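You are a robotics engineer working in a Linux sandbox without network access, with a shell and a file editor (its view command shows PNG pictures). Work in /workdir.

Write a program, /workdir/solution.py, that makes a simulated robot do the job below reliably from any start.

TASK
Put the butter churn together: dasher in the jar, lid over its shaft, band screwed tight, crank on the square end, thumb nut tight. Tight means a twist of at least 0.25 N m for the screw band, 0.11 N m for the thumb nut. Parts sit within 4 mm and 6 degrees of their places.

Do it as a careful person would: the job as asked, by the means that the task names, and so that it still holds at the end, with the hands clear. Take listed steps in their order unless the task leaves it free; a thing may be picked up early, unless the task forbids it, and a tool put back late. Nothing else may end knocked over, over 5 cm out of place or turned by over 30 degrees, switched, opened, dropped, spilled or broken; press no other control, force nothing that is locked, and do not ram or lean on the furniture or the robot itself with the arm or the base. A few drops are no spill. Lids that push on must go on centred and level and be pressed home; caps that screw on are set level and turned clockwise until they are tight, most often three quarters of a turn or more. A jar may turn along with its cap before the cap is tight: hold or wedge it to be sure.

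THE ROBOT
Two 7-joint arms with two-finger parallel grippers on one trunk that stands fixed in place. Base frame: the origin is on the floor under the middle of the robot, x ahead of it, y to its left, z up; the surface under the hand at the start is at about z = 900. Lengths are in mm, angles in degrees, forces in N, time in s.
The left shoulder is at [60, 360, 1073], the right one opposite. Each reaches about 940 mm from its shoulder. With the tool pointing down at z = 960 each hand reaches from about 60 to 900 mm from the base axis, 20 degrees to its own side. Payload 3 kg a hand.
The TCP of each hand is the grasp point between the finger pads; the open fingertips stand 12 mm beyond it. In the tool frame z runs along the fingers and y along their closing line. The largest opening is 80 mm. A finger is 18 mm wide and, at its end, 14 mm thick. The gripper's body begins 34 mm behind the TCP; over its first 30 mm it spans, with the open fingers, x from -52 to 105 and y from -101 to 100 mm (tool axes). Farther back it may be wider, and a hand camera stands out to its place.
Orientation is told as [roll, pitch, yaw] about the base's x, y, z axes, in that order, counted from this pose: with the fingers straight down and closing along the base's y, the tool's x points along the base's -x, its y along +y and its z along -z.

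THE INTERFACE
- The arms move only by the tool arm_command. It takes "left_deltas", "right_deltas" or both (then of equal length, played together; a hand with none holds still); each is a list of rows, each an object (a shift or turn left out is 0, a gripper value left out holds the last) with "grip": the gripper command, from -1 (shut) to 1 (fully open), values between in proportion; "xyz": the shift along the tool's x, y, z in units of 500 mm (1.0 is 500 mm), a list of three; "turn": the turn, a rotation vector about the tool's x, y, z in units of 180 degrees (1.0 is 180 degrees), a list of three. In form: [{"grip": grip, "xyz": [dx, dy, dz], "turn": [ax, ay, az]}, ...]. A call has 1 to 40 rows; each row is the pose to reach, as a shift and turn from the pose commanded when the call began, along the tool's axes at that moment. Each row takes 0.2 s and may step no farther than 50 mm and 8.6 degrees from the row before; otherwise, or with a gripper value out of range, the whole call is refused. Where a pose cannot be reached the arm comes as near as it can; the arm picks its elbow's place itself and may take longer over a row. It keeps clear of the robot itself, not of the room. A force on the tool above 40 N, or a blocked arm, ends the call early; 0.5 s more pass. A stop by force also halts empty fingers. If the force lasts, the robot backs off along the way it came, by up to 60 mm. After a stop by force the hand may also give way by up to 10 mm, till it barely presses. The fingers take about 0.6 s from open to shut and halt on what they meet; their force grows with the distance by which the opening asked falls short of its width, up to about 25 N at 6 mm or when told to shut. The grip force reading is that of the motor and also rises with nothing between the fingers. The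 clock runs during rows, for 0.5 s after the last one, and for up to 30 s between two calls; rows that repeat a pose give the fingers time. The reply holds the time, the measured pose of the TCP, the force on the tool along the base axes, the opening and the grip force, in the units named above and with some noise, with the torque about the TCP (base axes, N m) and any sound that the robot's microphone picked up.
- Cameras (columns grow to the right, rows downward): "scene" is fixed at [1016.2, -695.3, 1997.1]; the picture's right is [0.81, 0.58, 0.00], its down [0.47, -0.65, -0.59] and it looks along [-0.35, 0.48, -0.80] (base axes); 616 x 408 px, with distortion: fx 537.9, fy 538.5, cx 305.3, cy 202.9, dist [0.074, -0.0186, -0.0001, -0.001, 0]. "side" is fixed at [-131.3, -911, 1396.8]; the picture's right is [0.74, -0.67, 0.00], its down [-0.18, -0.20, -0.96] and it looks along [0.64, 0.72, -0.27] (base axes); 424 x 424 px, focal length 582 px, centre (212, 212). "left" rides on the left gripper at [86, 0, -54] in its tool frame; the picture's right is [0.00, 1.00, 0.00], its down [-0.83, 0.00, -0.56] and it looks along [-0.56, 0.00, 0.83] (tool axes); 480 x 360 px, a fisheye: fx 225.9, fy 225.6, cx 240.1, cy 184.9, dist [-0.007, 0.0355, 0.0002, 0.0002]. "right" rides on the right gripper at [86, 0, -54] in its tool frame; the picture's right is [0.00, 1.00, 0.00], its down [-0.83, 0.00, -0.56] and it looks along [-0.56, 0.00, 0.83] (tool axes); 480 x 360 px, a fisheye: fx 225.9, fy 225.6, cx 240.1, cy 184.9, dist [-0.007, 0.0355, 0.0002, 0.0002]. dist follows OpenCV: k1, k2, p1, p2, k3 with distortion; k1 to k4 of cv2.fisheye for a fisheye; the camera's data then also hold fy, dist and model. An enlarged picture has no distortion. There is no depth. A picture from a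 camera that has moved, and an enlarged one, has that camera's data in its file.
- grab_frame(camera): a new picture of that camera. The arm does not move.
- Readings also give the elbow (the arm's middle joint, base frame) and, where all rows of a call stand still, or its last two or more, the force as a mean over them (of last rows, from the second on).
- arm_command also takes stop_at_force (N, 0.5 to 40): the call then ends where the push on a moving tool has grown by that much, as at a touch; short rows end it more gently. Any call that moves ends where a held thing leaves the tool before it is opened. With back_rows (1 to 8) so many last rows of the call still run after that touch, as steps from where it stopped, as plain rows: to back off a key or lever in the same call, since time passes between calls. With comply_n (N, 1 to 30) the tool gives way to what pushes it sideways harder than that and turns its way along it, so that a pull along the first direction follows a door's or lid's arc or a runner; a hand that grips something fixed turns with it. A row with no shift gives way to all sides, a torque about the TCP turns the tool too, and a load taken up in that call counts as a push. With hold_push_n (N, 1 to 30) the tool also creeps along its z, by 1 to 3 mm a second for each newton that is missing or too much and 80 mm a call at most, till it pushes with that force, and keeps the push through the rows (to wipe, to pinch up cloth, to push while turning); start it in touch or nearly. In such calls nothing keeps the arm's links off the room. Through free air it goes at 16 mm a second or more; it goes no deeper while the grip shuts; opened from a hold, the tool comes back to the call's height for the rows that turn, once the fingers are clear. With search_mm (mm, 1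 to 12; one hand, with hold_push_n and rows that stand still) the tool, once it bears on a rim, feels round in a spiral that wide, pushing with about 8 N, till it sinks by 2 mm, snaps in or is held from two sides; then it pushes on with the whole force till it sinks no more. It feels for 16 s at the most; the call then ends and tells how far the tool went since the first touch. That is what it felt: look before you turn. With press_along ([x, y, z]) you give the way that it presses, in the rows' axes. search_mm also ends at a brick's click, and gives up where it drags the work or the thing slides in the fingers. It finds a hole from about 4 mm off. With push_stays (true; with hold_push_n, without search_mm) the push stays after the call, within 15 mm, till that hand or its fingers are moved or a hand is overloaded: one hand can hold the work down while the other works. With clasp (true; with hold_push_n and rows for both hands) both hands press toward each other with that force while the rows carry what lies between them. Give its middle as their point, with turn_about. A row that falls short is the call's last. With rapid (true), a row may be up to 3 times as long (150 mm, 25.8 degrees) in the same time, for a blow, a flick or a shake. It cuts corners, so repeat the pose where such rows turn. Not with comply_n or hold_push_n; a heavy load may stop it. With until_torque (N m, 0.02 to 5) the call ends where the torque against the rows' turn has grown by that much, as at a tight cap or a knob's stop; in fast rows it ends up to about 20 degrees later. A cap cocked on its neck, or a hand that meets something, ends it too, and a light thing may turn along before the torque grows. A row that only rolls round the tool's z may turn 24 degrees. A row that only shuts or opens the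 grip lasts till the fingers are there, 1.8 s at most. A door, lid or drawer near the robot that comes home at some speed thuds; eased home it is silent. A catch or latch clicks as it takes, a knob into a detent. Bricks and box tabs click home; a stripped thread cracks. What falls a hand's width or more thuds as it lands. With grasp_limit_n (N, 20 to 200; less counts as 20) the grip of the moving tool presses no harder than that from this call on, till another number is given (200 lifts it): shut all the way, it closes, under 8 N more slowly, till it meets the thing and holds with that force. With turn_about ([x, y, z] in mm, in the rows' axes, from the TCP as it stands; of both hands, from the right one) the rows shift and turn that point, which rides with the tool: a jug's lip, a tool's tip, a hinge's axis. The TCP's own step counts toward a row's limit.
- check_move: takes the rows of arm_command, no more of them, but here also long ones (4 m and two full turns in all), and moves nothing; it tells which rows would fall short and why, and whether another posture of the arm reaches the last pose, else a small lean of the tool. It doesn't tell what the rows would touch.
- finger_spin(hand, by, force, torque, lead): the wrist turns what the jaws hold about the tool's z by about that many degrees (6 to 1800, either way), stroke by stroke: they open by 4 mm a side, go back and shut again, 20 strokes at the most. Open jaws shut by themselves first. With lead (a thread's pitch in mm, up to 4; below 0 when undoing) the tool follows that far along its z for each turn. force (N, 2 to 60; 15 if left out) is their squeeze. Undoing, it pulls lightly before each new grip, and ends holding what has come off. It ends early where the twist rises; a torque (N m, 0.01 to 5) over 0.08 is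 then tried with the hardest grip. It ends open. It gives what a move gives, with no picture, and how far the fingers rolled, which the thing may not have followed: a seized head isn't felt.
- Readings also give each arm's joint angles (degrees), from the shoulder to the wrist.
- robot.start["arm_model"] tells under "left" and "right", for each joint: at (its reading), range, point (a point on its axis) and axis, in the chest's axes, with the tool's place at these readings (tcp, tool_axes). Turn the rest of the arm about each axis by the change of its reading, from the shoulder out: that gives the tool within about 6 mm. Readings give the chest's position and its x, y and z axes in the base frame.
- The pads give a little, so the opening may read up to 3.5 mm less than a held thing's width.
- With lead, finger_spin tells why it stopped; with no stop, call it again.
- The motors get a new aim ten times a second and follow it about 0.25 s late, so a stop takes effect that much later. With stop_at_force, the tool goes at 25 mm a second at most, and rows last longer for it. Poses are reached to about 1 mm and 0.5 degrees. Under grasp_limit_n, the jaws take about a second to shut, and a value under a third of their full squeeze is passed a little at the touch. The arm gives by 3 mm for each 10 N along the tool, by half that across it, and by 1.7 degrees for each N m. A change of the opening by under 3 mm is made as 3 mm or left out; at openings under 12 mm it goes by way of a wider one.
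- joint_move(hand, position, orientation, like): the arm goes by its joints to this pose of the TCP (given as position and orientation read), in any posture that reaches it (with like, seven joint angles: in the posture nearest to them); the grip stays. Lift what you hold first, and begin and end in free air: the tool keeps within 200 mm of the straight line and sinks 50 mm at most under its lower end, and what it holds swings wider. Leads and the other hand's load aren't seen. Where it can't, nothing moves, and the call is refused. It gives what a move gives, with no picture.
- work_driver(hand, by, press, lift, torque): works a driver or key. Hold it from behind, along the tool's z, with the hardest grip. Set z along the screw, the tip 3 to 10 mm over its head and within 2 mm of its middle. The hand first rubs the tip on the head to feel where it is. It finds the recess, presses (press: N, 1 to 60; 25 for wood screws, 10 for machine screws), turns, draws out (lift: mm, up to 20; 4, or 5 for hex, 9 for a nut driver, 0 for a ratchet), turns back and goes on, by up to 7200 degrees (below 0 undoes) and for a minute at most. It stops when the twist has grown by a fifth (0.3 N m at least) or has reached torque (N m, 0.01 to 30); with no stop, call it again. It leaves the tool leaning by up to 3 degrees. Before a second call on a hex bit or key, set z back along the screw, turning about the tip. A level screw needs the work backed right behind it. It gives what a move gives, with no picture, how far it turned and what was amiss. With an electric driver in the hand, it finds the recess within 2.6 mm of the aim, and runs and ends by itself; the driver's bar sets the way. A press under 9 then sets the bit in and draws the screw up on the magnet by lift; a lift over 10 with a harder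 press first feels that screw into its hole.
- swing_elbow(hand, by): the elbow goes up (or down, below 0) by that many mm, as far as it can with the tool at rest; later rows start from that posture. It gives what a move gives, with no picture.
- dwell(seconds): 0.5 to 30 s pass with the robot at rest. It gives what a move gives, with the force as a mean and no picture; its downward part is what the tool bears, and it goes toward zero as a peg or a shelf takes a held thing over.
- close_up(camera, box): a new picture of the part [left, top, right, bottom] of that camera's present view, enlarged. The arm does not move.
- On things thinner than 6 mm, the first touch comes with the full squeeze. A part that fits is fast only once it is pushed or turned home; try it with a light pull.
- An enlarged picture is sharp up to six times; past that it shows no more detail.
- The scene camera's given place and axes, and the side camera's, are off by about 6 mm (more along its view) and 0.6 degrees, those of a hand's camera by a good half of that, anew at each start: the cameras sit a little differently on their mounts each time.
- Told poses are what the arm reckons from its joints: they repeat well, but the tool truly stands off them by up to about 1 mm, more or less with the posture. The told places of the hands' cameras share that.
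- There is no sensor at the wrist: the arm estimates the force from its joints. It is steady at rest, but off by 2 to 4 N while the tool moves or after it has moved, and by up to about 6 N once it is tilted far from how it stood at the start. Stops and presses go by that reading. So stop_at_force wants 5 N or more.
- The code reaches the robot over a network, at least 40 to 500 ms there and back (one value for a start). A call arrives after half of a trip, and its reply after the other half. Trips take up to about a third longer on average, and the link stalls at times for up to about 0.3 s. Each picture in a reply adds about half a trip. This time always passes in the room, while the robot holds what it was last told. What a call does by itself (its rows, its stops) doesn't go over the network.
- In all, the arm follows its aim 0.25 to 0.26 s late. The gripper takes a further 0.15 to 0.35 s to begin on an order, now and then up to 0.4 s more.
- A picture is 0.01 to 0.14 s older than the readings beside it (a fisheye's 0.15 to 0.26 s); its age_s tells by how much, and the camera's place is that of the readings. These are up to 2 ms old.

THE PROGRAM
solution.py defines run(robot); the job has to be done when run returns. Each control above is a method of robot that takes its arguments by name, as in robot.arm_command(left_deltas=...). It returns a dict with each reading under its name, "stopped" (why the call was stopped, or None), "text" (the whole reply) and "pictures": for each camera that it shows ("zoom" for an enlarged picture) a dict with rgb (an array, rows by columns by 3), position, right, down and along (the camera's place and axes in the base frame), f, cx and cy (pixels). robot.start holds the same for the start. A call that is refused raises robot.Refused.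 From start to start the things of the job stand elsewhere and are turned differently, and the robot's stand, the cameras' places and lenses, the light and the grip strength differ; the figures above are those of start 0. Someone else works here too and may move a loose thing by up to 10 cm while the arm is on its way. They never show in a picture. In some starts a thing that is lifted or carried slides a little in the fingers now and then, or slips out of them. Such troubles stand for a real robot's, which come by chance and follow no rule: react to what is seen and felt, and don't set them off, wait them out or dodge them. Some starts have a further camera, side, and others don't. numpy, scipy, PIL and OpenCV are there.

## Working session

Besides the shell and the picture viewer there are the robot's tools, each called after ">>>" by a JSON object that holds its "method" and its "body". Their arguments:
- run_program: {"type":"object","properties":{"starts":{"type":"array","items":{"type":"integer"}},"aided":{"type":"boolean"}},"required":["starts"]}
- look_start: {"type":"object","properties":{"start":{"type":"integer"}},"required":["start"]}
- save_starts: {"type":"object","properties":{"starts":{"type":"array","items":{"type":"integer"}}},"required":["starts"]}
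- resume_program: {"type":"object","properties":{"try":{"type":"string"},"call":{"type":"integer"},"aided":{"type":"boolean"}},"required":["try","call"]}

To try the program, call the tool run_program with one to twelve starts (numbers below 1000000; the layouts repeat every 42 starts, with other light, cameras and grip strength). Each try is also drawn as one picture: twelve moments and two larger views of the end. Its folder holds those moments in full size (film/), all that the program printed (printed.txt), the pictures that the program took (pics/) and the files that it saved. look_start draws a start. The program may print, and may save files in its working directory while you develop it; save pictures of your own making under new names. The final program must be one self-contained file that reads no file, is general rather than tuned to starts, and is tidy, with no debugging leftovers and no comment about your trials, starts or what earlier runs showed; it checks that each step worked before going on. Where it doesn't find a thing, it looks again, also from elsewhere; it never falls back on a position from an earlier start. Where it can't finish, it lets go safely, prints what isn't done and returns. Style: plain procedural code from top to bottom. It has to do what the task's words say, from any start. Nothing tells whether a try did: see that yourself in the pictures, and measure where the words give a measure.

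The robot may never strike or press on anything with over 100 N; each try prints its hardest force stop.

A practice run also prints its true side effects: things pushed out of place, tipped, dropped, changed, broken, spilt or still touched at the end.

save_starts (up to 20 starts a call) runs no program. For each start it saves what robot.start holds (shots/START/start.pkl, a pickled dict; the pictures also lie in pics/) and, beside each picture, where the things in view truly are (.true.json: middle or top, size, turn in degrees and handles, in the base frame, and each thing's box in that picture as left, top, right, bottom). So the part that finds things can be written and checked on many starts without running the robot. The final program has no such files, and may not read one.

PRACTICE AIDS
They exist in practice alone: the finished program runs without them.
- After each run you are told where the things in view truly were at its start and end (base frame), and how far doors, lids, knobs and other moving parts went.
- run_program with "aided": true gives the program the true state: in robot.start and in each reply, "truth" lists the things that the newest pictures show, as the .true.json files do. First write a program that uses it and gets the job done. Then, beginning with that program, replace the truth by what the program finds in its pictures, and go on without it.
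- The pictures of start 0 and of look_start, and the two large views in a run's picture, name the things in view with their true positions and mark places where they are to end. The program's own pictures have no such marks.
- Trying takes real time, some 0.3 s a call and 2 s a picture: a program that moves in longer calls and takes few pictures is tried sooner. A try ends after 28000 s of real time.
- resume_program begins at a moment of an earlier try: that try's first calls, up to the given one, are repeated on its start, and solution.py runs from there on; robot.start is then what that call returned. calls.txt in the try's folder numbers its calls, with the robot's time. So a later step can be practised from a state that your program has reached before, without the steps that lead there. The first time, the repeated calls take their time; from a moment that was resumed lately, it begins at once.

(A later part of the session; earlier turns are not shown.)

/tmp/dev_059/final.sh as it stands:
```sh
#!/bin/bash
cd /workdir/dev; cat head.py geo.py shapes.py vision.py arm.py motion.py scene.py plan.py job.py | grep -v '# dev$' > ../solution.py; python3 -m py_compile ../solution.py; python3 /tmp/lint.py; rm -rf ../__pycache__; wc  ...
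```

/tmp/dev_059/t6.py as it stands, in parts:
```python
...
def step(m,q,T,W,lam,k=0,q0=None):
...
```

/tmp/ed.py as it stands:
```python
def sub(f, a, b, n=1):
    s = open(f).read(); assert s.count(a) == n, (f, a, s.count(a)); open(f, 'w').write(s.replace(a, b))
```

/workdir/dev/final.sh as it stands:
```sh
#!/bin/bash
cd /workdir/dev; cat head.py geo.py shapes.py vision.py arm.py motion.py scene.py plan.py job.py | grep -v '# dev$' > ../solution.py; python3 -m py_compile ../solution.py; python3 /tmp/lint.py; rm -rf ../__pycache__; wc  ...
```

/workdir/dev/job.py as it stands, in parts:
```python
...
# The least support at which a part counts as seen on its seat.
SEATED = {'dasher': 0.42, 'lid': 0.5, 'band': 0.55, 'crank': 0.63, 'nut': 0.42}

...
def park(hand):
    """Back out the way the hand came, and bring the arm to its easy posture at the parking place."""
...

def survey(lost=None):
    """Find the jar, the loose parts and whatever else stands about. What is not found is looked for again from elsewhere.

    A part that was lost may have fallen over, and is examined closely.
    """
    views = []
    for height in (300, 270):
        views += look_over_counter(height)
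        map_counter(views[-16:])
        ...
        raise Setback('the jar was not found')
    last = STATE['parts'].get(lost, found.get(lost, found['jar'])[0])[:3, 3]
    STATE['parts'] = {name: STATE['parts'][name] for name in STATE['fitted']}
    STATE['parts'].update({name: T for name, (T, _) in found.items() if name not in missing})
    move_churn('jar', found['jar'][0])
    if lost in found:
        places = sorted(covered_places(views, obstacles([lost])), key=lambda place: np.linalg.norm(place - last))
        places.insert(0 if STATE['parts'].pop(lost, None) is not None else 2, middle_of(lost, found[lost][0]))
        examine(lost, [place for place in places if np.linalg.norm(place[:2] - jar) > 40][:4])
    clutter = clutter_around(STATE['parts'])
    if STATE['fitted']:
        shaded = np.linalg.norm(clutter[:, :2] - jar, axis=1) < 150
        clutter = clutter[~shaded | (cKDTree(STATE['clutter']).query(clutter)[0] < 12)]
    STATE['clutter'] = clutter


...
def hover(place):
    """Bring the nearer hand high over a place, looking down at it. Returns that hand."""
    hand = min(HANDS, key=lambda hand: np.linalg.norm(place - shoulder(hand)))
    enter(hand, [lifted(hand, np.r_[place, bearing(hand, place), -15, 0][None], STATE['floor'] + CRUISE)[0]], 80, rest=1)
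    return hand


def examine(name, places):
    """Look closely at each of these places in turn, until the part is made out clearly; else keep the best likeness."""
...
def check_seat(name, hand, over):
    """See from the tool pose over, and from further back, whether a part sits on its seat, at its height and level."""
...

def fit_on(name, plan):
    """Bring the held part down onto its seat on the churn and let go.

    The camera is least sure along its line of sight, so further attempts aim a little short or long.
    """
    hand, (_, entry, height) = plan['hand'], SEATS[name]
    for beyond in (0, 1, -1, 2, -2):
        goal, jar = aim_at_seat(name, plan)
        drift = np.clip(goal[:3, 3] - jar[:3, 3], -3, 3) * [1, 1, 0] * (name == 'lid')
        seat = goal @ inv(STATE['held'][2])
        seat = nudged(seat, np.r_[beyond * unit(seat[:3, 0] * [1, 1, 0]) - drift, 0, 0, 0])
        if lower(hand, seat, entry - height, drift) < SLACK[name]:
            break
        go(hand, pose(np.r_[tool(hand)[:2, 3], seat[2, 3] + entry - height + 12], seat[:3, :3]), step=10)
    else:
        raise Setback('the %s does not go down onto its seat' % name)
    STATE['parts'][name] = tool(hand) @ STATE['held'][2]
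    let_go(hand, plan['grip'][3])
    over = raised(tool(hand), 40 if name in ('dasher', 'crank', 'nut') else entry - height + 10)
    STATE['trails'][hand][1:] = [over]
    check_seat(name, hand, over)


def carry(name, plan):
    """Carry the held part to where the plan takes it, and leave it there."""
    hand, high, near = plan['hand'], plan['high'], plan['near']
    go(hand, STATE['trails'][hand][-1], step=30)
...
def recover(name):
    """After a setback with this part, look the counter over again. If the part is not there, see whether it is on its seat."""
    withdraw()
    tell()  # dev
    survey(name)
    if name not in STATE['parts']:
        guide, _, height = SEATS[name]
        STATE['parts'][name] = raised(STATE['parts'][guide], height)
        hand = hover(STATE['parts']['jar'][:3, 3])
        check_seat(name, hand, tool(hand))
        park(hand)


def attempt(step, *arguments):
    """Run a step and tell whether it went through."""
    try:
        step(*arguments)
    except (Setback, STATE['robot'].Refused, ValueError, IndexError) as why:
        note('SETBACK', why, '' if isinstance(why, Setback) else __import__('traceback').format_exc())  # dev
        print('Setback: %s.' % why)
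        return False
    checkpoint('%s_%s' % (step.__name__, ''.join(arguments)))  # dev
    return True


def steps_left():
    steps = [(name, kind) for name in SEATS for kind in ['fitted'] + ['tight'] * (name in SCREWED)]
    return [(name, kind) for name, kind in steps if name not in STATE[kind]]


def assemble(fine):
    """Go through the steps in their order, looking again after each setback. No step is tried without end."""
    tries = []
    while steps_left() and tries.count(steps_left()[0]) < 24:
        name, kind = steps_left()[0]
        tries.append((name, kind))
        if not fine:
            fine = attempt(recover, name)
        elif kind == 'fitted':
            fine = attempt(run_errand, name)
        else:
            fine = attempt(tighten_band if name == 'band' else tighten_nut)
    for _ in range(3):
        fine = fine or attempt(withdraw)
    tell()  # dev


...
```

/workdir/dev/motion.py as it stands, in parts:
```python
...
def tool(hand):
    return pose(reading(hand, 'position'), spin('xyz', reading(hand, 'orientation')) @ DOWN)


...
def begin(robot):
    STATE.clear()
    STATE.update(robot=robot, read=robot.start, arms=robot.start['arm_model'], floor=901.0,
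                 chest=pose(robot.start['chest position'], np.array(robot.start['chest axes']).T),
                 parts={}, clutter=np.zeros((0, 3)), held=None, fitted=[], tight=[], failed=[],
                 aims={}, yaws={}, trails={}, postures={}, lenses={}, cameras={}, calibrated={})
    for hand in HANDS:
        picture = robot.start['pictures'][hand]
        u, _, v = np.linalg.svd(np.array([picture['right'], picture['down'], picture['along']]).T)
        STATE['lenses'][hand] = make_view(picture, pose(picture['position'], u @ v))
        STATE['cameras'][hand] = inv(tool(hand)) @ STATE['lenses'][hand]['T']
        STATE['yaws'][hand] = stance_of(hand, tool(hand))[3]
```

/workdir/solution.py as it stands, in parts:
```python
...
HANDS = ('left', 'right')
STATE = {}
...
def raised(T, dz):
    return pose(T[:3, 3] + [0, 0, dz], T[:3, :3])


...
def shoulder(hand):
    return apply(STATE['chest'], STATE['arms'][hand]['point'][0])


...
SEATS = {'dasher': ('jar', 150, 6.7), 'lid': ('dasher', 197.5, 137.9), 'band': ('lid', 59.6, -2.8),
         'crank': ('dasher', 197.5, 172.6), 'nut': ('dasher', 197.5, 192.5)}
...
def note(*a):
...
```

```bash
cd /workdir/dev; grep -n "SETBACK\|survey\|seated\|examine\|rests\|PLAN" ../runs/060_start202/log.txt | cut -c1-230 | head -70
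```

```text
1:33 c30 v18 survey dasher 773,211 0.59 lid 615,287 0.85 band 729,-61 0.82 crank 713,-223 0.64 nut 625,-87 0.61 jar 674,76 0.44
2:33 c30 v18 CHECKPOINT survey_
3:33 c30 v18 PLAN dasher left  2 [ 772.  211. 1069. -190.  -15.] [ 673.   76. 1076. -200.  -15.] [30. 25.]
14:102 c53 v28 SETBACK TEST doubt about the dasher 
16:155 c90 v44 survey dasher 1085,443 0.33 lid 615,287 0.85 band 729,-61 0.82 crank 713,-223 0.66 nut 625,-87 0.64 jar 674,75 0.41
17:184 c98 v47 examine dasher [975.83 139.4  908.  ]
18:184 c98 v47 rests dasher (1036.0 126.6 901.5 y36.5 t0.0) 0.40 (1009.9 137.5 927.5 y-73.7 t97.0) 0.46 {'name': 'wooden dasher', 'centre': [673.0, 76.0, 1006.0], 'size': [51.0, 51.0, 198.0], 'yaw': 55.0, 'tilt': 0, 'foot_top_z': 
19:210 c106 v50 examine dasher [922.  627.2 908. ]
20:210 c106 v50 rests dasher (983.2 639.9 900.5 y-83.5 t0.0) 0.32 (890.0 614.4 928.1 y-179.0 t97.0) 0.32 {'name': 'wooden dasher', 'centre': [673.0, 76.0, 1006.0], 'size': [51.0, 51.0, 198.0], 'yaw': 55.0, 'tilt': 0, 'foot_top_z':
21:234 c114 v53 examine dasher [1085.    443.    962.27]
22:234 c114 v53 rests dasher (1086.8 440.8 900.7 y22.3 t0.0) 0.59 (1072.6 448.6 928.5 y91.4 t97.0) 0.41 {'name': 'wooden dasher', 'centre': [673.0, 76.0, 1006.0], 'size': [51.0, 51.0, 198.0], 'yaw': 55.0, 'tilt': 0, 'foot_top_z': 
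24:234 c114 v53 SETBACK there is no clear way to take the dasher 
26:310 c149 v69 survey dasher 1085,445 0.34 lid 615,287 0.85 band 729,-61 0.82 crank 713,-223 0.65 nut 624,-87 0.61 jar 674,76 0.41
27:344 c157 v72 examine dasher [1094.75  455.58  908.  ]
28:344 c157 v72 rests dasher (1086.7 441.3 900.9 y113.4 t0.0) 0.54 (1074.4 449.6 928.9 y89.4 t97.0) 0.40 {'name': 'wooden dasher', 'centre': [673.0, 76.0, 1006.0], 'size': [51.0, 51.0, 198.0], 'yaw': 55.0, 'tilt': 0, 'foot_top_z':
29:366 c165 v75 examine dasher [933.6 626.4 908. ]
30:366 c165 v75 rests dasher (981.6 637.9 901.0 y2.0 t0.0) 0.28 (887.8 609.2 927.8 y180.0 t97.0) 0.30 {'name': 'wooden dasher', 'centre': [673.0, 76.0, 1006.0], 'size': [51.0, 51.0, 198.0], 'yaw': 55.0, 'tilt': 0, 'foot_top_z': [9
31:391 c173 v78 examine dasher [1085.    445.    962.27]
32:391 c173 v78 rests dasher (1084.4 440.6 901.2 y-68.4 t0.0) 0.58 (1072.6 449.4 927.8 y90.4 t97.0) 0.44 {'name': 'wooden dasher', 'centre': [673.0, 76.0, 1006.0], 'size': [51.0, 51.0, 198.0], 'yaw': 55.0, 'tilt': 0, 'foot_top_z':
34:391 c173 v78 SETBACK there is no clear way to take the dasher 
36:465 c208 v94 survey dasher 1086,444 0.34 lid 615,287 0.85 band 728,-61 0.82 crank 713,-223 0.64 nut 624,-87 0.61 jar 674,75 0.42
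37:495 c216 v97 examine dasher [1092.2   450.63  908.  ]
38:495 c216 v97 rests dasher (1085.2 440.2 901.3 y110.4 t0.0) 0.54 (1073.9 449.2 928.4 y90.4 t97.0) 0.39 {'name': 'wooden dasher', 'centre': [673.0, 76.0, 1006.0], 'size': [51.0, 51.0, 198.0], 'yaw': 55.0, 'tilt': 0, 'foot_top_z':
39:517 c224 v100 examine dasher [922.55 626.91 908.  ]
40:517 c224 v100 rests dasher (987.3 639.4 901.1 y6.1 t0.0) 0.30 (890.4 607.4 928.0 y-179.0 t97.0) 0.32 {'name': 'wooden dasher', 'centre': [673.0, 76.0, 1006.0], 'size': [51.0, 51.0, 198.0], 'yaw': 55.0, 'tilt': 0, 'foot_top_z': 
41:542 c232 v103 examine dasher [1086.    444.    962.27]
42:542 c232 v103 rests dasher (1087.1 443.3 900.7 y-160.5 t0.0) 0.51 (1072.9 449.5 927.5 y89.4 t97.0) 0.42 {'name': 'wooden dasher', 'centre': [673.0, 76.0, 1006.0], 'size': [51.0, 51.0, 198.0], 'yaw': 55.0, 'tilt': 0, 'foot_top_z
43:562 c240 v106 examine dasher [1037.42 -521.33  908.  ]
44:562 c240 v106 rests dasher (990.7 -505.5 901.5 y-48.1 t0.0) 0.42 (1009.6 -506.2 927.9 y93.4 t97.0) 0.43 {'name': 'wooden dasher', 'centre': [673.0, 76.0, 1006.0], 'size': [51.0, 51.0, 198.0], 'yaw': 55.0, 'tilt': 0, 'foot_top_z
46:580 c245 v108 seated dasher (673.1 75.6 907.6 y-34.8 t0.0) 0.88 over -0.1 {0.1 -0.4 0.4 y-90 t0}
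48:586 c246 v108 PLAN lid left  2 [615. 287. 931.  20.  -0.] [ 673.   76. 1076.   30.   -0.] [30. 27.]
59:634 c266 v116 SETBACK TEST doubt about the lid 
61:681 c301 v132 survey lid 1071,139 0.22 band 728,-61 0.81 crank 713,-223 0.64 nut 625,-88 0.60 jar 674,76 0.41
62:704 c309 v135 examine lid [975.9  139.02 908.  ]
63:704 c309 v135 rests lid (976.4 140.0 902.1 y0.0 t0.0) 0.38 (971.2 122.5 929.4 y-147.5 t127.0) 0.52 (961.8 123.0 933.3 y-180.0 t180.0) 0.46 {'name': 'churn lid', 'centre': [674.0, 76.0, 1061.0], 'size': [62.0, 62.0, 32.0], 'yaw'
64:719 c317 v138 examine lid [930.59 627.06 908.  ]
65:719 c317 v138 rests lid (931.5 660.1 900.5 y0.0 t0.0) 0.22 (922.9 655.7 929.8 y144.7 t127.0) 0.38 (916.2 657.5 933.0 y-180.0 t180.0) 0.42 {'name': 'churn lid', 'centre': [674.0, 76.0, 1061.0], 'size': [62.0, 62.0, 32.0], 'yaw':
66:732 c325 v141 examine lid [1071.    139.    909.49]
67:732 c325 v141 rests lid (1074.1 143.7 901.8 y0.0 t0.0) 0.36 (1038.5 116.1 929.0 y-163.8 t127.0) 0.45 (1056.5 142.3 932.7 y180.0 t180.0) 0.63 {'name': 'churn lid', 'centre': [674.0, 76.0, 1061.0], 'size': [62.0, 62.0, 32.0], 'ya
69:732 c325 v141 SETBACK there is no clear way to take the lid 
71:789 c360 v157 survey lid 1072,138 0.23 band 729,-61 0.80 crank 713,-223 0.63 nut 625,-88 0.60 jar 674,75 0.42
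72:813 c368 v160 examine lid [1061.65  140.95  908.  ]
73:813 c368 v160 rests lid (1075.2 143.3 901.9 y0.0 t0.0) 0.36 (1073.9 151.1 929.1 y-150.8 t127.0) 0.38 (1057.6 141.8 932.5 y-180.0 t180.0) 0.60 {'name': 'churn lid', 'centre': [674.0, 76.0, 1061.0], 'size': [62.0, 62.0, 32.0], 'y
75:813 c368 v160 SETBACK there is no clear way to take the lid 
77:872 c403 v176 survey lid 1073,138 0.23 band 729,-61 0.80 crank 713,-223 0.65 nut 625,-87 0.63 jar 674,76 0.41
78:897 c411 v179 examine lid [1064.47  138.53  908.  ]
79:897 c411 v179 rests lid (1076.1 143.8 902.0 y0.0 t0.0) 0.38 (1072.8 149.7 929.3 y-167.0 t127.0) 0.34 (1058.1 142.3 932.7 y180.0 t180.0) 0.56 {'name': 'churn lid', 'centre': [674.0, 76.0, 1061.0], 'size': [62.0, 62.0, 32.0], 'ya
81:897 c411 v179 SETBACK there is no clear way to take the lid 
83:960 c446 v195 survey lid 1072,139 0.22 band 729,-62 0.80 crank 713,-223 0.63 nut 624,-88 0.59 jar 674,75 0.42
84:987 c454 v198 examine lid [1064.44  139.13  908.  ]
85:987 c454 v198 rests lid (1074.9 143.8 901.8 y0.0 t0.0) 0.36 (1075.1 151.5 929.1 y-147.5 t127.0) 0.37 (1057.5 142.0 932.8 y180.0 t180.0) 0.61 {'name': 'churn lid', 'centre': [674.0, 76.0, 1061.0], 'size': [62.0, 62.0, 32.0], 'ya
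87:987 c454 v198 SETBACK there is no clear way to take the lid 
89:1052 c489 v214 survey lid 1073,137 0.22 band 729,-62 0.80 crank 713,-223 0.65 nut 625,-87 0.61 jar 674,75 0.40
90:1077 c497 v217 examine lid [1062.16  142.03  908.  ]
91:1077 c497 v217 rests lid (1074.9 143.9 901.2 y0.0 t0.0) 0.37 (1083.0 148.3 929.1 y-150.8 t127.0) 0.53 (1057.3 142.4 932.8 y-180.0 t180.0) 0.62 {'name': 'churn lid', 'centre': [674.0, 76.0, 1061.0], 'size': [62.0, 62.0, 32.0], '
93:1077 c497 v217 SETBACK there is no clear way to take the lid 
95:1138 c532 v233 survey lid 1072,139 0.22 band 729,-61 0.80 crank 713,-223 0.64 nut 625,-88 0.61 jar 674,75 0.41
96:1167 c540 v236 examine lid [1062.16  142.22  908.  ]
97:1167 c540 v236 rests lid (1079.8 137.5 901.1 y-0.0 t0.0) 0.41 (1078.9 150.8 929.4 y-144.3 t127.0) 0.44 (1057.1 142.3 933.3 y180.0 t180.0) 0.60 {'name': 'churn lid', 'centre': [674.0, 76.0, 1061.0], 'size': [62.0, 62.0, 32.0], '
99:1167 c540 v236 SETBACK there is no clear way to take the lid 
101:1229 c575 v252 survey lid 1074,137 0.22 band 729,-61 0.81 crank 713,-223 0.65 nut 625,-87 0.63 jar 674,75 0.42
102:1257 c583 v255 examine lid [1060.71  140.    908.  ]
103:1257 c583 v255 rests lid (1076.2 143.6 902.0 y0.0 t0.0) 0.36 (1077.5 149.0 929.4 y-141.0 t127.0) 0.42 (1057.4 142.0 932.6 y180.0 t180.0) 0.62 {'name': 'churn lid', 'centre': [674.0, 76.0, 1061.0], 'size': [62.0, 62.0, 32.0], '
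105:1257 c583 v255 SETBACK there is no clear way to take the lid 
107:1322 c618 v271 survey lid 1073,138 0.22 band 728,-62 0.80 crank 713,-223 0.66 nut 625,-87 0.61 jar 674,75 0.42
108:1350 c626 v274 examine lid [1061.53  140.    908.  ]
109:1350 c626 v274 rests lid (1074.1 143.6 901.4 y0.0 t0.0) 0.38 (1076.7 149.0 929.5 y-141.0 t127.0) 0.40 (1057.0 142.1 932.9 y180.0 t180.0) 0.59 {'name': 'churn lid', 'centre': [674.0, 76.0, 1061.0], 'size': [62.0, 62.0, 32.0], '
111:1350 c626 v274 SETBACK there is no clear way to take the lid 
113:1415 c661 v290 survey lid 1072,138 0.22 band 729,-61 0.81 crank 713,-223 0.66 nut 624,-87 0.62 jar 674,76 0.41
114:1440 c669 v293 examine lid [1061.43  141.91  908.  ]
```

```bash
cd /workdir/dev; grep -n "SETBACK\|survey\|seated\|examine\|rests\|PLAN" ../runs/060_start203/log.txt | cut -c1-230 | head -60; ls -la --time-style=full-iso ../runs/060_start20[23]/log.txt ../runs/060_start20[23]/v001* ../runs/060_start20[23]/film.png
```

```text
1:37 c30 v18 survey dasher 855,30 0.54 lid 732,152 0.78 band 811,-171 0.80 crank 744,-341 0.68 nut 709,-205 0.70 jar 733,2 0.40
2:37 c30 v18 CHECKPOINT survey_
3:37 c30 v18 PLAN dasher left  5 [ 853.   31. 1068. -210.  -42.] [ 731.    3. 1075. -202.  -42.] [30. 22.]
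8:76 c40 v21 SETBACK the left hand did not get there (stopped in row 4 (left hand): the held thing left the tool; the commanded pose is now the measured one) 
10:137 c77 v37 survey dasher 854,29 0.58 lid 732,152 0.78 band 811,-171 0.81 crank 743,-341 0.69 nut 708,-205 0.69 jar 733,1 0.39
11:169 c85 v40 examine dasher [854.    29.   962.27]
12:169 c85 v40 rests dasher (854.0 28.0 900.2 y-110.9 t0.0) 0.86 (826.3 54.1 928.6 y69.1 t97.0) 0.36 {'name': 'wooden dasher', 'centre': [855.0, 29.0, 999.0], 'size': [51.0, 51.0, 198.0], 'yaw': 158.0, 'tilt': 0, 'foot_top_z': [90
14:169 c85 v40 PLAN dasher left  6 [ 852.   28. 1067. -190.  -42.] [ 731.    2. 1075. -199.  -42.] [30. 22.]
25:237 c109 v50 SETBACK TEST doubt about the dasher 
27:293 c145 v66 survey dasher 733,1 0.33 lid 732,152 0.79 band 811,-171 0.80 crank 743,-341 0.69 nut 708,-205 0.70 jar 733,1 0.39
28:328 c153 v69 examine dasher [1062.43  -14.14  908.  ]
29:328 c153 v69 rests dasher (1125.3 9.6 901.0 y-27.8 t0.0) 0.32 (1107.6 -11.9 926.8 y-72.7 t97.0) 0.47 {'name': 'wooden dasher', 'centre': [733.0, 2.0, 1006.0], 'size': [51.0, 51.0, 198.0], 'yaw': 150.0, 'tilt': 0, 'foot_top_z': 
30:352 c161 v72 examine dasher [1095.71  -14.29  908.  ]
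31:352 c161 v72 rests dasher (1164.6 -21.4 900.8 y-137.2 t0.0) 0.53 (1095.3 -11.9 927.6 y-71.7 t97.0) 0.44 {'name': 'wooden dasher', 'centre': [733.0, 2.0, 1006.0], 'size': [51.0, 51.0, 198.0], 'yaw': 150.0, 'tilt': 0, 'foot_top_z
32:376 c169 v75 examine dasher [1014.    492.92  908.  ]
33:376 c169 v75 rests dasher (1018.4 506.5 901.0 y-85.6 t0.0) 0.29 (980.1 480.4 928.3 y179.0 t97.0) 0.37 {'name': 'wooden dasher', 'centre': [733.0, 2.0, 1006.0], 'size': [51.0, 51.0, 198.0], 'yaw': 150.0, 'tilt': 0, 'foot_top_z':
34:402 c177 v78 examine dasher [1086.9  -544.28  908.  ]
35:402 c177 v78 rests dasher (1137.8 -615.5 900.8 y-74.4 t0.0) 0.27 (1076.8 -605.4 928.9 y-131.4 t97.0) 0.26 {'name': 'wooden dasher', 'centre': [733.0, 2.0, 1006.0], 'size': [51.0, 51.0, 198.0], 'yaw': 150.0, 'tilt': 0, 'foot_top
37:419 c182 v80 seated dasher (733.2 1.4 907.6 y-29.8 t0.0) 0.87 over -0.1 {0.2 -0.6 0.3 y-180 t0}
39:425 c183 v80 PLAN lid left  5 [ 732.  151.  931. -110.  -15.] [ 732.    1. 1075. -165.  -15.] [30. 24.]
50:478 c203 v88 SETBACK TEST doubt about the lid 
52:533 c238 v104 survey lid 743,-341 0.18 band 811,-171 0.80 crank 743,-341 0.69 nut 708,-205 0.70 jar 733,1 0.43
53:566 c246 v107 examine lid [1063.61  -14.06  908.  ]
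54:566 c246 v107 rests lid (1085.5 -21.7 900.9 y0.0 t0.0) 0.33 (1068.8 -10.8 929.3 y167.4 t127.0) 0.41 (1061.5 -21.6 933.0 y-180.0 t180.0) 0.36 {'name': 'churn lid', 'centre': [734.0, 1.0, 1061.0], 'size': [62.0, 62.0, 32.0], 'yaw
55:582 c254 v110 examine lid [1096.  -12.  908.]
56:582 c254 v110 rests lid (1086.4 -22.0 900.8 y0.0 t0.0) 0.31 (1069.2 -12.3 930.0 y154.4 t127.0) 0.43 (1064.6 -11.2 933.0 y-180.0 t180.0) 0.36 {'name': 'churn lid', 'centre': [734.0, 1.0, 1061.0], 'size': [62.0, 62.0, 32.0], 'yaw
57:597 c262 v113 examine lid [ 743.   -341.    909.49]
58:597 c262 v113 rests lid (743.0 -339.5 901.2 y0.0 t0.0) 0.21 (760.0 -326.5 930.2 y37.5 t127.0) 0.24 (757.1 -324.4 933.2 y180.0 t180.0) 0.34 {'name': 'churn lid', 'centre': [734.0, 1.0, 1061.0], 'size': [62.0, 62.0, 32.0], 'yaw':
59:611 c270 v116 examine lid [1013.85  493.08  908.  ]
60:611 c270 v116 rests lid (1029.5 515.3 900.8 y-0.0 t0.0) 0.25 (1020.7 507.7 929.4 y134.9 t127.0) 0.42 (1016.1 510.5 932.9 y-180.0 t180.0) 0.35 {'name': 'churn lid', 'centre': [734.0, 1.0, 1061.0], 'size': [62.0, 62.0, 32.0], 'ya
62:619 c275 v118 seated lid (733.5 0.6 1045.3 y-30.1 t0.4) 0.62 over -0.3 {-0.6 -0.4 0.3 y-164 t0}
64:624 c276 v118 PLAN band right  19 [ 809. -171.  917.  180.  -42.] [ 732.    1. 1059.  175.  -42.] [16. 47.]
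77:670 c300 v128 SETBACK TEST doubt about the band 
79:721 c336 v144 survey band 955,266 0.13 crank 743,-341 0.69 nut 708,-205 0.71 jar 733,2 0.46
80:743 c344 v147 examine band [1062.94  -13.76  908.  ]
81:743 c344 v147 rests band (1068.0 -5.7 900.6 y0.0 t0.0) 0.31 (1082.0 -17.7 935.6 y117.4 t90.0) 0.43 (1070.5 -3.8 917.1 y180.0 t180.0) 0.34 {'name': 'screw band', 'centre': [733.0, 2.0, 1051.0], 'size': [69.0, 69.0, 16.0], 'yaw':
82:759 c352 v150 examine band [1098.77  -12.    908.  ]
83:759 c352 v150 rests band (1067.6 -6.1 900.6 y0.0 t0.0) 0.31 (1065.4 -7.8 934.9 y155.3 t90.0) 0.43 (1067.1 -5.8 916.8 y-180.0 t180.0) 0.32 {'name': 'screw band', 'centre': [733.0, 2.0, 1051.0], 'size': [69.0, 69.0, 16.0], 'yaw':
84:774 c360 v153 examine band [955.   266.   908.67]
85:774 c360 v153 rests band (970.8 264.0 901.5 y-0.0 t0.0) 0.27 (964.3 247.4 936.1 y76.6 t90.0) 0.30 (970.6 264.0 918.2 y180.0 t180.0) 0.34 {'name': 'screw band', 'centre': [733.0, 2.0, 1051.0], 'size': [69.0, 69.0, 16.0], 'yaw': 
86:789 c368 v156 examine band [1014.57  492.86  908.  ]
87:789 c368 v156 rests band (1020.9 514.5 900.9 y-0.0 t0.0) 0.26 (1045.2 487.3 935.3 y-95.5 t90.0) 0.28 (1035.7 514.9 917.4 y180.0 t180.0) 0.25 {'name': 'screw band', 'centre': [733.0, 2.0, 1051.0], 'size': [69.0, 69.0, 16.0], 'ya
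89:796 c373 v158 seated band (733.8 0.5 1044.1 y-30.1 t0.4) 0.58 over 1.3 {0.8 -1.4 1.1 y-12 t0}
91:801 c374 v158 PLAN turn band left -50 -130.00 120 -70 82 195
136:945 c436 v168 PLAN crank right  14 [ 742. -340.  917.  -31.   30.] [ 729.   -5. 1097.  -27.   30.] [22. 23.]
147:992 c456 v176 SETBACK TEST doubt about the crank 
149:1043 c491 v192 survey crank 964,289 0.15 nut 708,-205 0.69 jar 730,-6 0.45
150:1069 c499 v195 examine crank [1062.94  -13.76  908.  ]
151:1069 c499 v195 rests crank (1095.3 -14.3 901.0 y-166.7 t0.0) 0.51 (1010.1 -17.8 910.0 y17.2 t90.0) 0.46 (1013.0 -32.5 910.1 y6.6 t90.0) 0.41 {'name': 'crank', 'centre': [754.0, -22.0, 1098.0], 'size': [74.0, 19.0, 42.0], 'yaw'
152:1086 c507 v198 examine crank [1098.   -12.8  908. ]
153:1086 c507 v198 rests crank (1075.2 -6.2 900.5 y8.1 t0.0) 0.39 (1027.3 -8.2 910.8 y19.9 t90.0) 0.48 (1037.3 -42.8 910.4 y-4.1 t90.0) 0.43 {'name': 'crank', 'centre': [754.0, -22.0, 1098.0], 'size': [74.0, 19.0, 42.0], 'yaw': -3
154:1103 c515 v201 examine crank [956.69 319.05 914.3 ]
155:1103 c515 v201 rests crank (966.1 287.2 902.0 y10.7 t0.0) 0.29 (1005.2 288.1 911.8 y173.2 t90.0) 0.35 (1016.9 297.0 910.7 y173.1 t90.0) 0.40 {'name': 'crank', 'centre': [754.0, -22.0, 1098.0], 'size': [74.0, 19.0, 42.0], 'yaw'
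156:1118 c523 v204 examine crank [1016.22  491.22  908.  ]
157:1118 c523 v204 rests crank (1001.8 538.5 899.8 y-83.5 t0.0) 0.28 (1064.8 481.8 911.0 y-178.7 t90.0) 0.32 (1074.6 495.1 911.1 y-176.2 t90.0) 0.27 {'name': 'crank', 'centre': [754.0, -22.0, 1098.0], 'size': [74.0, 19.0, 42.0], '
159:1129 c528 v206 seated crank (730.7 -4.3 1080.9 y-37.5 t4.7) 0.73 over 0.6 {-0.3 0.2 1.6 y-1 t7}
161:1140 c529 v206 PLAN nut right  6 [ 707. -205.  917.  150.  -15.] [ 730.   -4. 1116.  169.  -15.] [30. 30.]
172:1193 c549 v214 SETBACK TEST doubt about the nut 
174:1245 c584 v230 survey nut 964,288 0.34 jar 730,-6 0.45
175:1263 c592 v233 examine nut [1016.53  490.8   908.  ]
-rw-r--r-- 1 agent agent 1609896 1970-01-01 00:00:00.000000000 +0000 ../runs/060_start202/film.png
-rw-r--r-- 1 agent agent   38727 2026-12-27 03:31:52.334159438 +0000 ../runs/060_start202/log.txt
-rw-r--r-- 1 agent agent  693227 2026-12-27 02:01:04.405578308 +0000 ../runs/060_start202/v001_z.pkl
-rw-r--r-- 1 agent agent 1693621 1970-01-01 00:00:00.000000000 +0000 ../runs/060_start203/film.png
-rw-r--r-- 1 agent agent   26541 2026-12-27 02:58:52.790248338 +0000 ../runs/060_start203/log.txt
-rw-r--r-- 1 agent agent  693227 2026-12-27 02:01:08.748342215 +0000 ../runs/060_start203/v001_z.pkl
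```

```bash
cd /workdir/dev; grep -h " seated " ../runs/060_start20[23]/log.txt | cut -c1-110; grep -h "pointer.*) 0\.[0-9]* " ../runs/060_start20[23]/log.txt | awk '{print $10}' | sort -n | head -4 | tr '\n' ' '; echo; for d in ../runs/056_start*; do echo "$(basename $d) $(stat -c %y $d/v001* | cut -c12-19) $(stat -c %y $d/log.txt | cut -c12-19)"; done 2>/dev/null; for d in ../runs/053_start*; do echo "$(basename $d) $(stat -c %y $d/v001* | cut -c12-19) $(stat -c %y $d/log.txt | cut -c12-19)"; done
cat > /tmp/e62.py <<'E'
exec(open('/tmp/ed.py').read())
import os; os.chdir('/workdir/dev')
sub('job.py',"""        examine(lost, [place for place in places if np.linalg.norm(place[:2] - jar) > 40][:4])
""","""        examine(lost, [place for place in places if np.linalg.norm(place[:2] - jar) > 40 and within_reach(place)][:4])
""")
sub('job.py','''def survey(lost=None):''','''def within_reach(place):
    return min(np.linalg.norm(place[:2] - shoulder(hand)[:2]) for hand in HANDS) < 960


def survey(lost=None):''')
sub('job.py',"'lid': 0.5, 'band': 0.55, 'crank': 0.63","'lid': 0.5, 'band': 0.52, 'crank': 0.63")
sub('job.py','''def fit_on(name, plan):''','''def check_seat_from_above(name):
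    guide, _, height = SEATS[name]
    STATE['parts'][name] = raised(STATE['parts'][guide], height)
    hand = hover(STATE['parts']['jar'][:3, 3])
    check_seat(name, hand, tool(hand))
    park(hand)


def fit_on(name, plan):''')
sub('job.py','''    STATE['trails'][hand][1:] = [over]
    check_seat(name, hand, over)
''','''    STATE['trails'][hand][1:] = [over]
    try:
        check_seat(name, hand, over)
    except Setback:
        park(hand)
        check_seat_from_above(name)
''')
sub('job.py','''        guide, _, height = SEATS[name]
        STATE['parts'][name] = raised(STATE['parts'][guide], height)
        hand = hover(STATE['parts']['jar'][:3, 3])
        check_seat(name, hand, tool(hand))
        park(hand)
''','''        check_seat_from_above(name)
''')
sub('job.py','''        print('Setback: %s.' % why)
''','''        print('Setback: %s.' % why)
        STATE['setbacks'].append((len(steps_left()), str(why)))
''')
sub('job.py','''def assemble(fine):''','''def hopeless():
    """Whether the same thing has gone wrong five times at one step."""
    return any(STATE['setbacks'].count(setback) >= 5 for setback in STATE['setbacks'])


def assemble(fine):''')
sub('job.py',"""    while steps_left() and tries.count(steps_left()[0]) < 24:""","""    while steps_left() and tries.count(steps_left()[0]) < 20 and not hopeless():""")
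sub('motion.py',"fitted=[], tight=[], failed=[],","fitted=[], tight=[], failed=[], setbacks=[],")
E
python3 /tmp/e62.py; ./final.sh; python3 -m pyflakes ../solution.py; diff /tmp/final_059.py ../solution.py; grep -c "TEST\|note(\|dev" ../solution.py
```

```text
580 c245 v108 seated dasher (673.1 75.6 907.6 y-34.8 t0.0) 0.88 over -0.1 {0.1 -0.4 0.4 y-90 t0}
1767 c827 v361 seated lid (673.3 75.6 1045.4 y-32.9 t0.3) 0.80 over -0.2 {-0.7 -0.5 0.4 y-99 t0}
1945 c923 v401 seated band (673.5 74.4 1042.2 y-32.9 t0.1) 0.94 over -0.6 {0.5 -0.6 -0.8 y-145 t0}
2350 c1120 v456 seated crank (669.1 82.3 1080.1 y165.5 t7.3) 0.92 over -0.2 {0.4 -0.2 -0.5 y0 t7}
2512 c1205 v491 seated nut (667.5 83.0 1099.2 y-15.0 t0.0) 0.72 over -1.0 {-0.5 -0.0 0.2 y164 t1}
419 c182 v80 seated dasher (733.2 1.4 907.6 y-29.8 t0.0) 0.87 over -0.1 {0.2 -0.6 0.3 y-180 t0}
619 c275 v118 seated lid (733.5 0.6 1045.3 y-30.1 t0.4) 0.62 over -0.3 {-0.6 -0.4 0.3 y-164 t0}
796 c373 v158 seated band (733.8 0.5 1044.1 y-30.1 t0.4) 0.58 over 1.3 {0.8 -1.4 1.1 y-12 t0}
1129 c528 v206 seated crank (730.7 -4.3 1080.9 y-37.5 t4.7) 0.73 over 0.6 {-0.3 0.2 1.6 y-1 t7}
1300 c613 v241 seated nut (728.5 -6.4 1101.1 y-126.3 t0.0) 0.73 over 0.9 {-1.5 -0.4 2.1 y-73 t0}
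0.62 0.71 0.72 0.74 
056_start30  
056_start31  
056_start32  
056_start33  
056_start34  
056_start35  
056_start36  
056_start37  
056_start38  
056_start39  
056_start40  
056_start41  
053_start103 20:15:20 21:07:22
053_start58 20:14:01 20:52:32
053_start63 20:15:10 20:59:31
053_start66 20:13:47 20:57:01
053_start69 20:15:27 20:50:07
053_start71 20:13:56 20:54:34
053_start84 20:17:05 20:56:18
053_start85 20:17:01 20:55:39
053_start86 20:14:03 20:52:57
053_start87 20:17:06 20:55:00
053_start88 20:16:43 20:52:46
053_start90 20:15:26 20:52:31
unused ['run']
max line 132 over 140: 0 over 120: 56
['    """Run a step and tell whether it went through."""']
triple blanks 0
1780 ../solution.py
506c506
<         done += count
---
>         done += count - (done + count < total)
554c554
<                  parts={}, clutter=np.zeros((0, 3)), held=None, fitted=[], tight=[], failed=[],
---
>                  parts={}, clutter=np.zeros((0, 3)), held=None, fitted=[], tight=[], failed=[], setbacks=[],
726a727
> SCREWED = ('band', 'nut')
989c990
<     """Note a new pose of one of the churn's parts; the others keep to its axis."""
---
>     """Note a new pose of one of the churn's parts; the others keep to its axis. Only a screwed part changes its height."""
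991,992c992,994
<         STATE['parts'][other] = pose(np.r_[T[:2, 3], STATE['parts'][other][2, 3]], STATE['parts'][other][:3, :3])
<     STATE['parts'][name] = T
---
>         P = STATE['parts'][other]
>         height = T[2, 3] if other == name and name in SCREWED else P[2, 3]
>         STATE['parts'][other] = pose(np.r_[T[:2, 3], height], (T if other == name else P)[:3, :3])
1133c1135
< SEATED = {'dasher': 0.42, 'lid': 0.5, 'band': 0.55, 'crank': 0.58, 'nut': 0.42}
---
> SEATED = {'dasher': 0.42, 'lid': 0.5, 'band': 0.52, 'crank': 0.63, 'nut': 0.42}
1210a1213,1216
> def within_reach(place):
>     return min(np.linalg.norm(place[:2] - shoulder(hand)[:2]) for hand in HANDS) < 960
> 
> 
1223c1229,1230
<         missing = [name for name, (_, score) in found.items() if score < FOUND[name]]
---
>         jar = found['jar'][0][:2, 3]
>         missing = [name for name, (T, score) in found.items() if score < FOUND[name] or 0 < np.linalg.norm(T[:2, 3] - jar) < 40]
1235c1242
<         examine(lost, places[:4])
---
>         examine(lost, [place for place in places if np.linalg.norm(place[:2] - jar) > 40 and within_reach(place)][:4])
1238c1245
<         shaded = np.linalg.norm(clutter[:, :2] - STATE['parts']['jar'][:2, 3], axis=1) < 150
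---
>         shaded = np.linalg.norm(clutter[:, :2] - jar, axis=1) < 150
1275a1283,1288
> def find_crank(views, near, reach):
>     """The pose of the crank on the square end, and its support. It droops toward its knob until the nut presses on it."""
>     found = [locate(views, SHAPES['crank'], pose(near[:3, 3], spin('y', droop)), reach, 180, 3) for droop in (1, 6)]
>     return max(found, key=lambda f: f[1])
> 
> 
1444,1446c1457,1459
<     guide, _, height = SEATS[name]
<     expected, views = STATE['parts'][name], []
<     shape = SHAFT if name == 'dasher' else SHAPES[name]
---
>     (guide, _, height), P, views = SEATS[name], STATE['parts'][name], []
>     expected = pose(np.r_[P[:2, 3], STATE['parts'][guide][2, 3] + height], spin('z', yaw_of(P)))
>     framed = SHAFT if name == 'dasher' else SHAPES[name]
1449,1452c1462,1467
<         views.append(behind(look_at(hand, shape, expected, 50 if name == 'crank' else 10), STATE['fitted']))
<     T, support = locate(views, shape, expected, 4, {'dasher': 45, 'crank': 180}.get(name, 0), 0 if name in ('dasher', 'nut') else 4)
<     over_seat = T[2, 3] - STATE['parts'][guide][2, 3] - height
<     if support < SEATED[name] or over_seat > SLACK[name] or tilt_of(T) > (11 if name == 'crank' else 5):
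---
>         views.append(behind(look_at(hand, framed, expected, 50 if name == 'crank' else 10), STATE['fitted']))
>     if name == 'crank':
>         T, support = find_crank(views, expected, 4)
>     else:
>         T, support = locate(views, SHAPES[name], expected, 4, 45 * (name == 'dasher'), 4 * (name in ('lid', 'band')))
>     if support < SEATED[name] or T[2, 3] - expected[2, 3] > SLACK[name] or tilt_of(T) > (11 if name == 'crank' else 5):
1453a1469
>     STATE['parts'][name] = expected
1457a1474,1481
> def check_seat_from_above(name):
>     guide, _, height = SEATS[name]
>     STATE['parts'][name] = raised(STATE['parts'][guide], height)
>     hand = hover(STATE['parts']['jar'][:3, 3])
>     check_seat(name, hand, tool(hand))
>     park(hand)
> 
> 
1478c1502,1506
<     check_seat(name, hand, over)
---
>     try:
>         check_seat(name, hand, over)
>     except Setback:
>         park(hand)
>         check_seat_from_above(name)
1598c1626
<     before, low = yaw_of(STATE['parts']['crank']), look_at(hand, SHAPES['nut'], STATE['parts']['nut'])
---
>     low = look_at(hand, SHAPES['nut'], STATE['parts']['nut'])
1601c1629,1630
<     STATE['parts']['crank'], support = locate([view], SHAPES['crank'], STATE['parts']['crank'], 1, 180, 3)
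---
>     before = STATE['parts']['crank']
>     T, support = find_crank([view], before, 2)
1604c1633,1634
<     return wrapped(before - yaw_of(STATE['parts']['crank']), 150)
---
>     STATE['parts']['crank'] = pose(before[:3, 3], T[:3, :3])
>     return wrapped(yaw_of(before) - yaw_of(T), 150)
1704,1708c1734
<         guide, _, height = SEATS[name]
<         STATE['parts'][name] = raised(STATE['parts'][guide], height)
<         hand = hover(STATE['parts']['jar'][:3, 3])
<         check_seat(name, hand, tool(hand))
<         park(hand)
---
>         check_seat_from_above(name)
1716a1743
>         STATE['setbacks'].append((len(steps_left()), str(why)))
1722c1749
<     steps = [(name, kind) for name in SEATS for kind in ['fitted'] + ['tight'] * (name in ('band', 'nut'))]
---
>     steps = [(name, kind) for name in SEATS for kind in ['fitted'] + ['tight'] * (name in SCREWED)]
1725a1753,1757
> def hopeless():
>     """Whether the same thing has gone wrong five times at one step."""
>     return any(STATE['setbacks'].count(setback) >= 5 for setback in STATE['setbacks'])
> 
> 
1727,1731c1759,1761
<     """Go through the steps in their order, looking again after each setback."""
<     setbacks = 0
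<     for _ in range(40):
<         if not steps_left() or setbacks == 8:
<             break
---
>     """Go through the steps in their order, looking again after each setback. No step is tried without end."""
>     tries = []
>     while steps_left() and tries.count(steps_left()[0]) < 20 and not hopeless():
1732a1763
>         tries.append((name, kind))
1739d1769
<         setbacks += not fine
1
python3.13: No module named pyflakes
```

```bash
cd /workdir; grep -n "TEST\|note(\|dev" solution.py; cp solution.py /tmp/final_061.py; rm -rf /tmp/dev_061; mkdir /tmp/dev_061; cp dev/{head,geo,shapes,vision,arm,motion,scene,plan,job,dev}.py /tmp/dev_061/
```

```text
341:    doubt gives the standard deviations (mm, degrees) by which it may be off prior, along and about axes. Returns the
```

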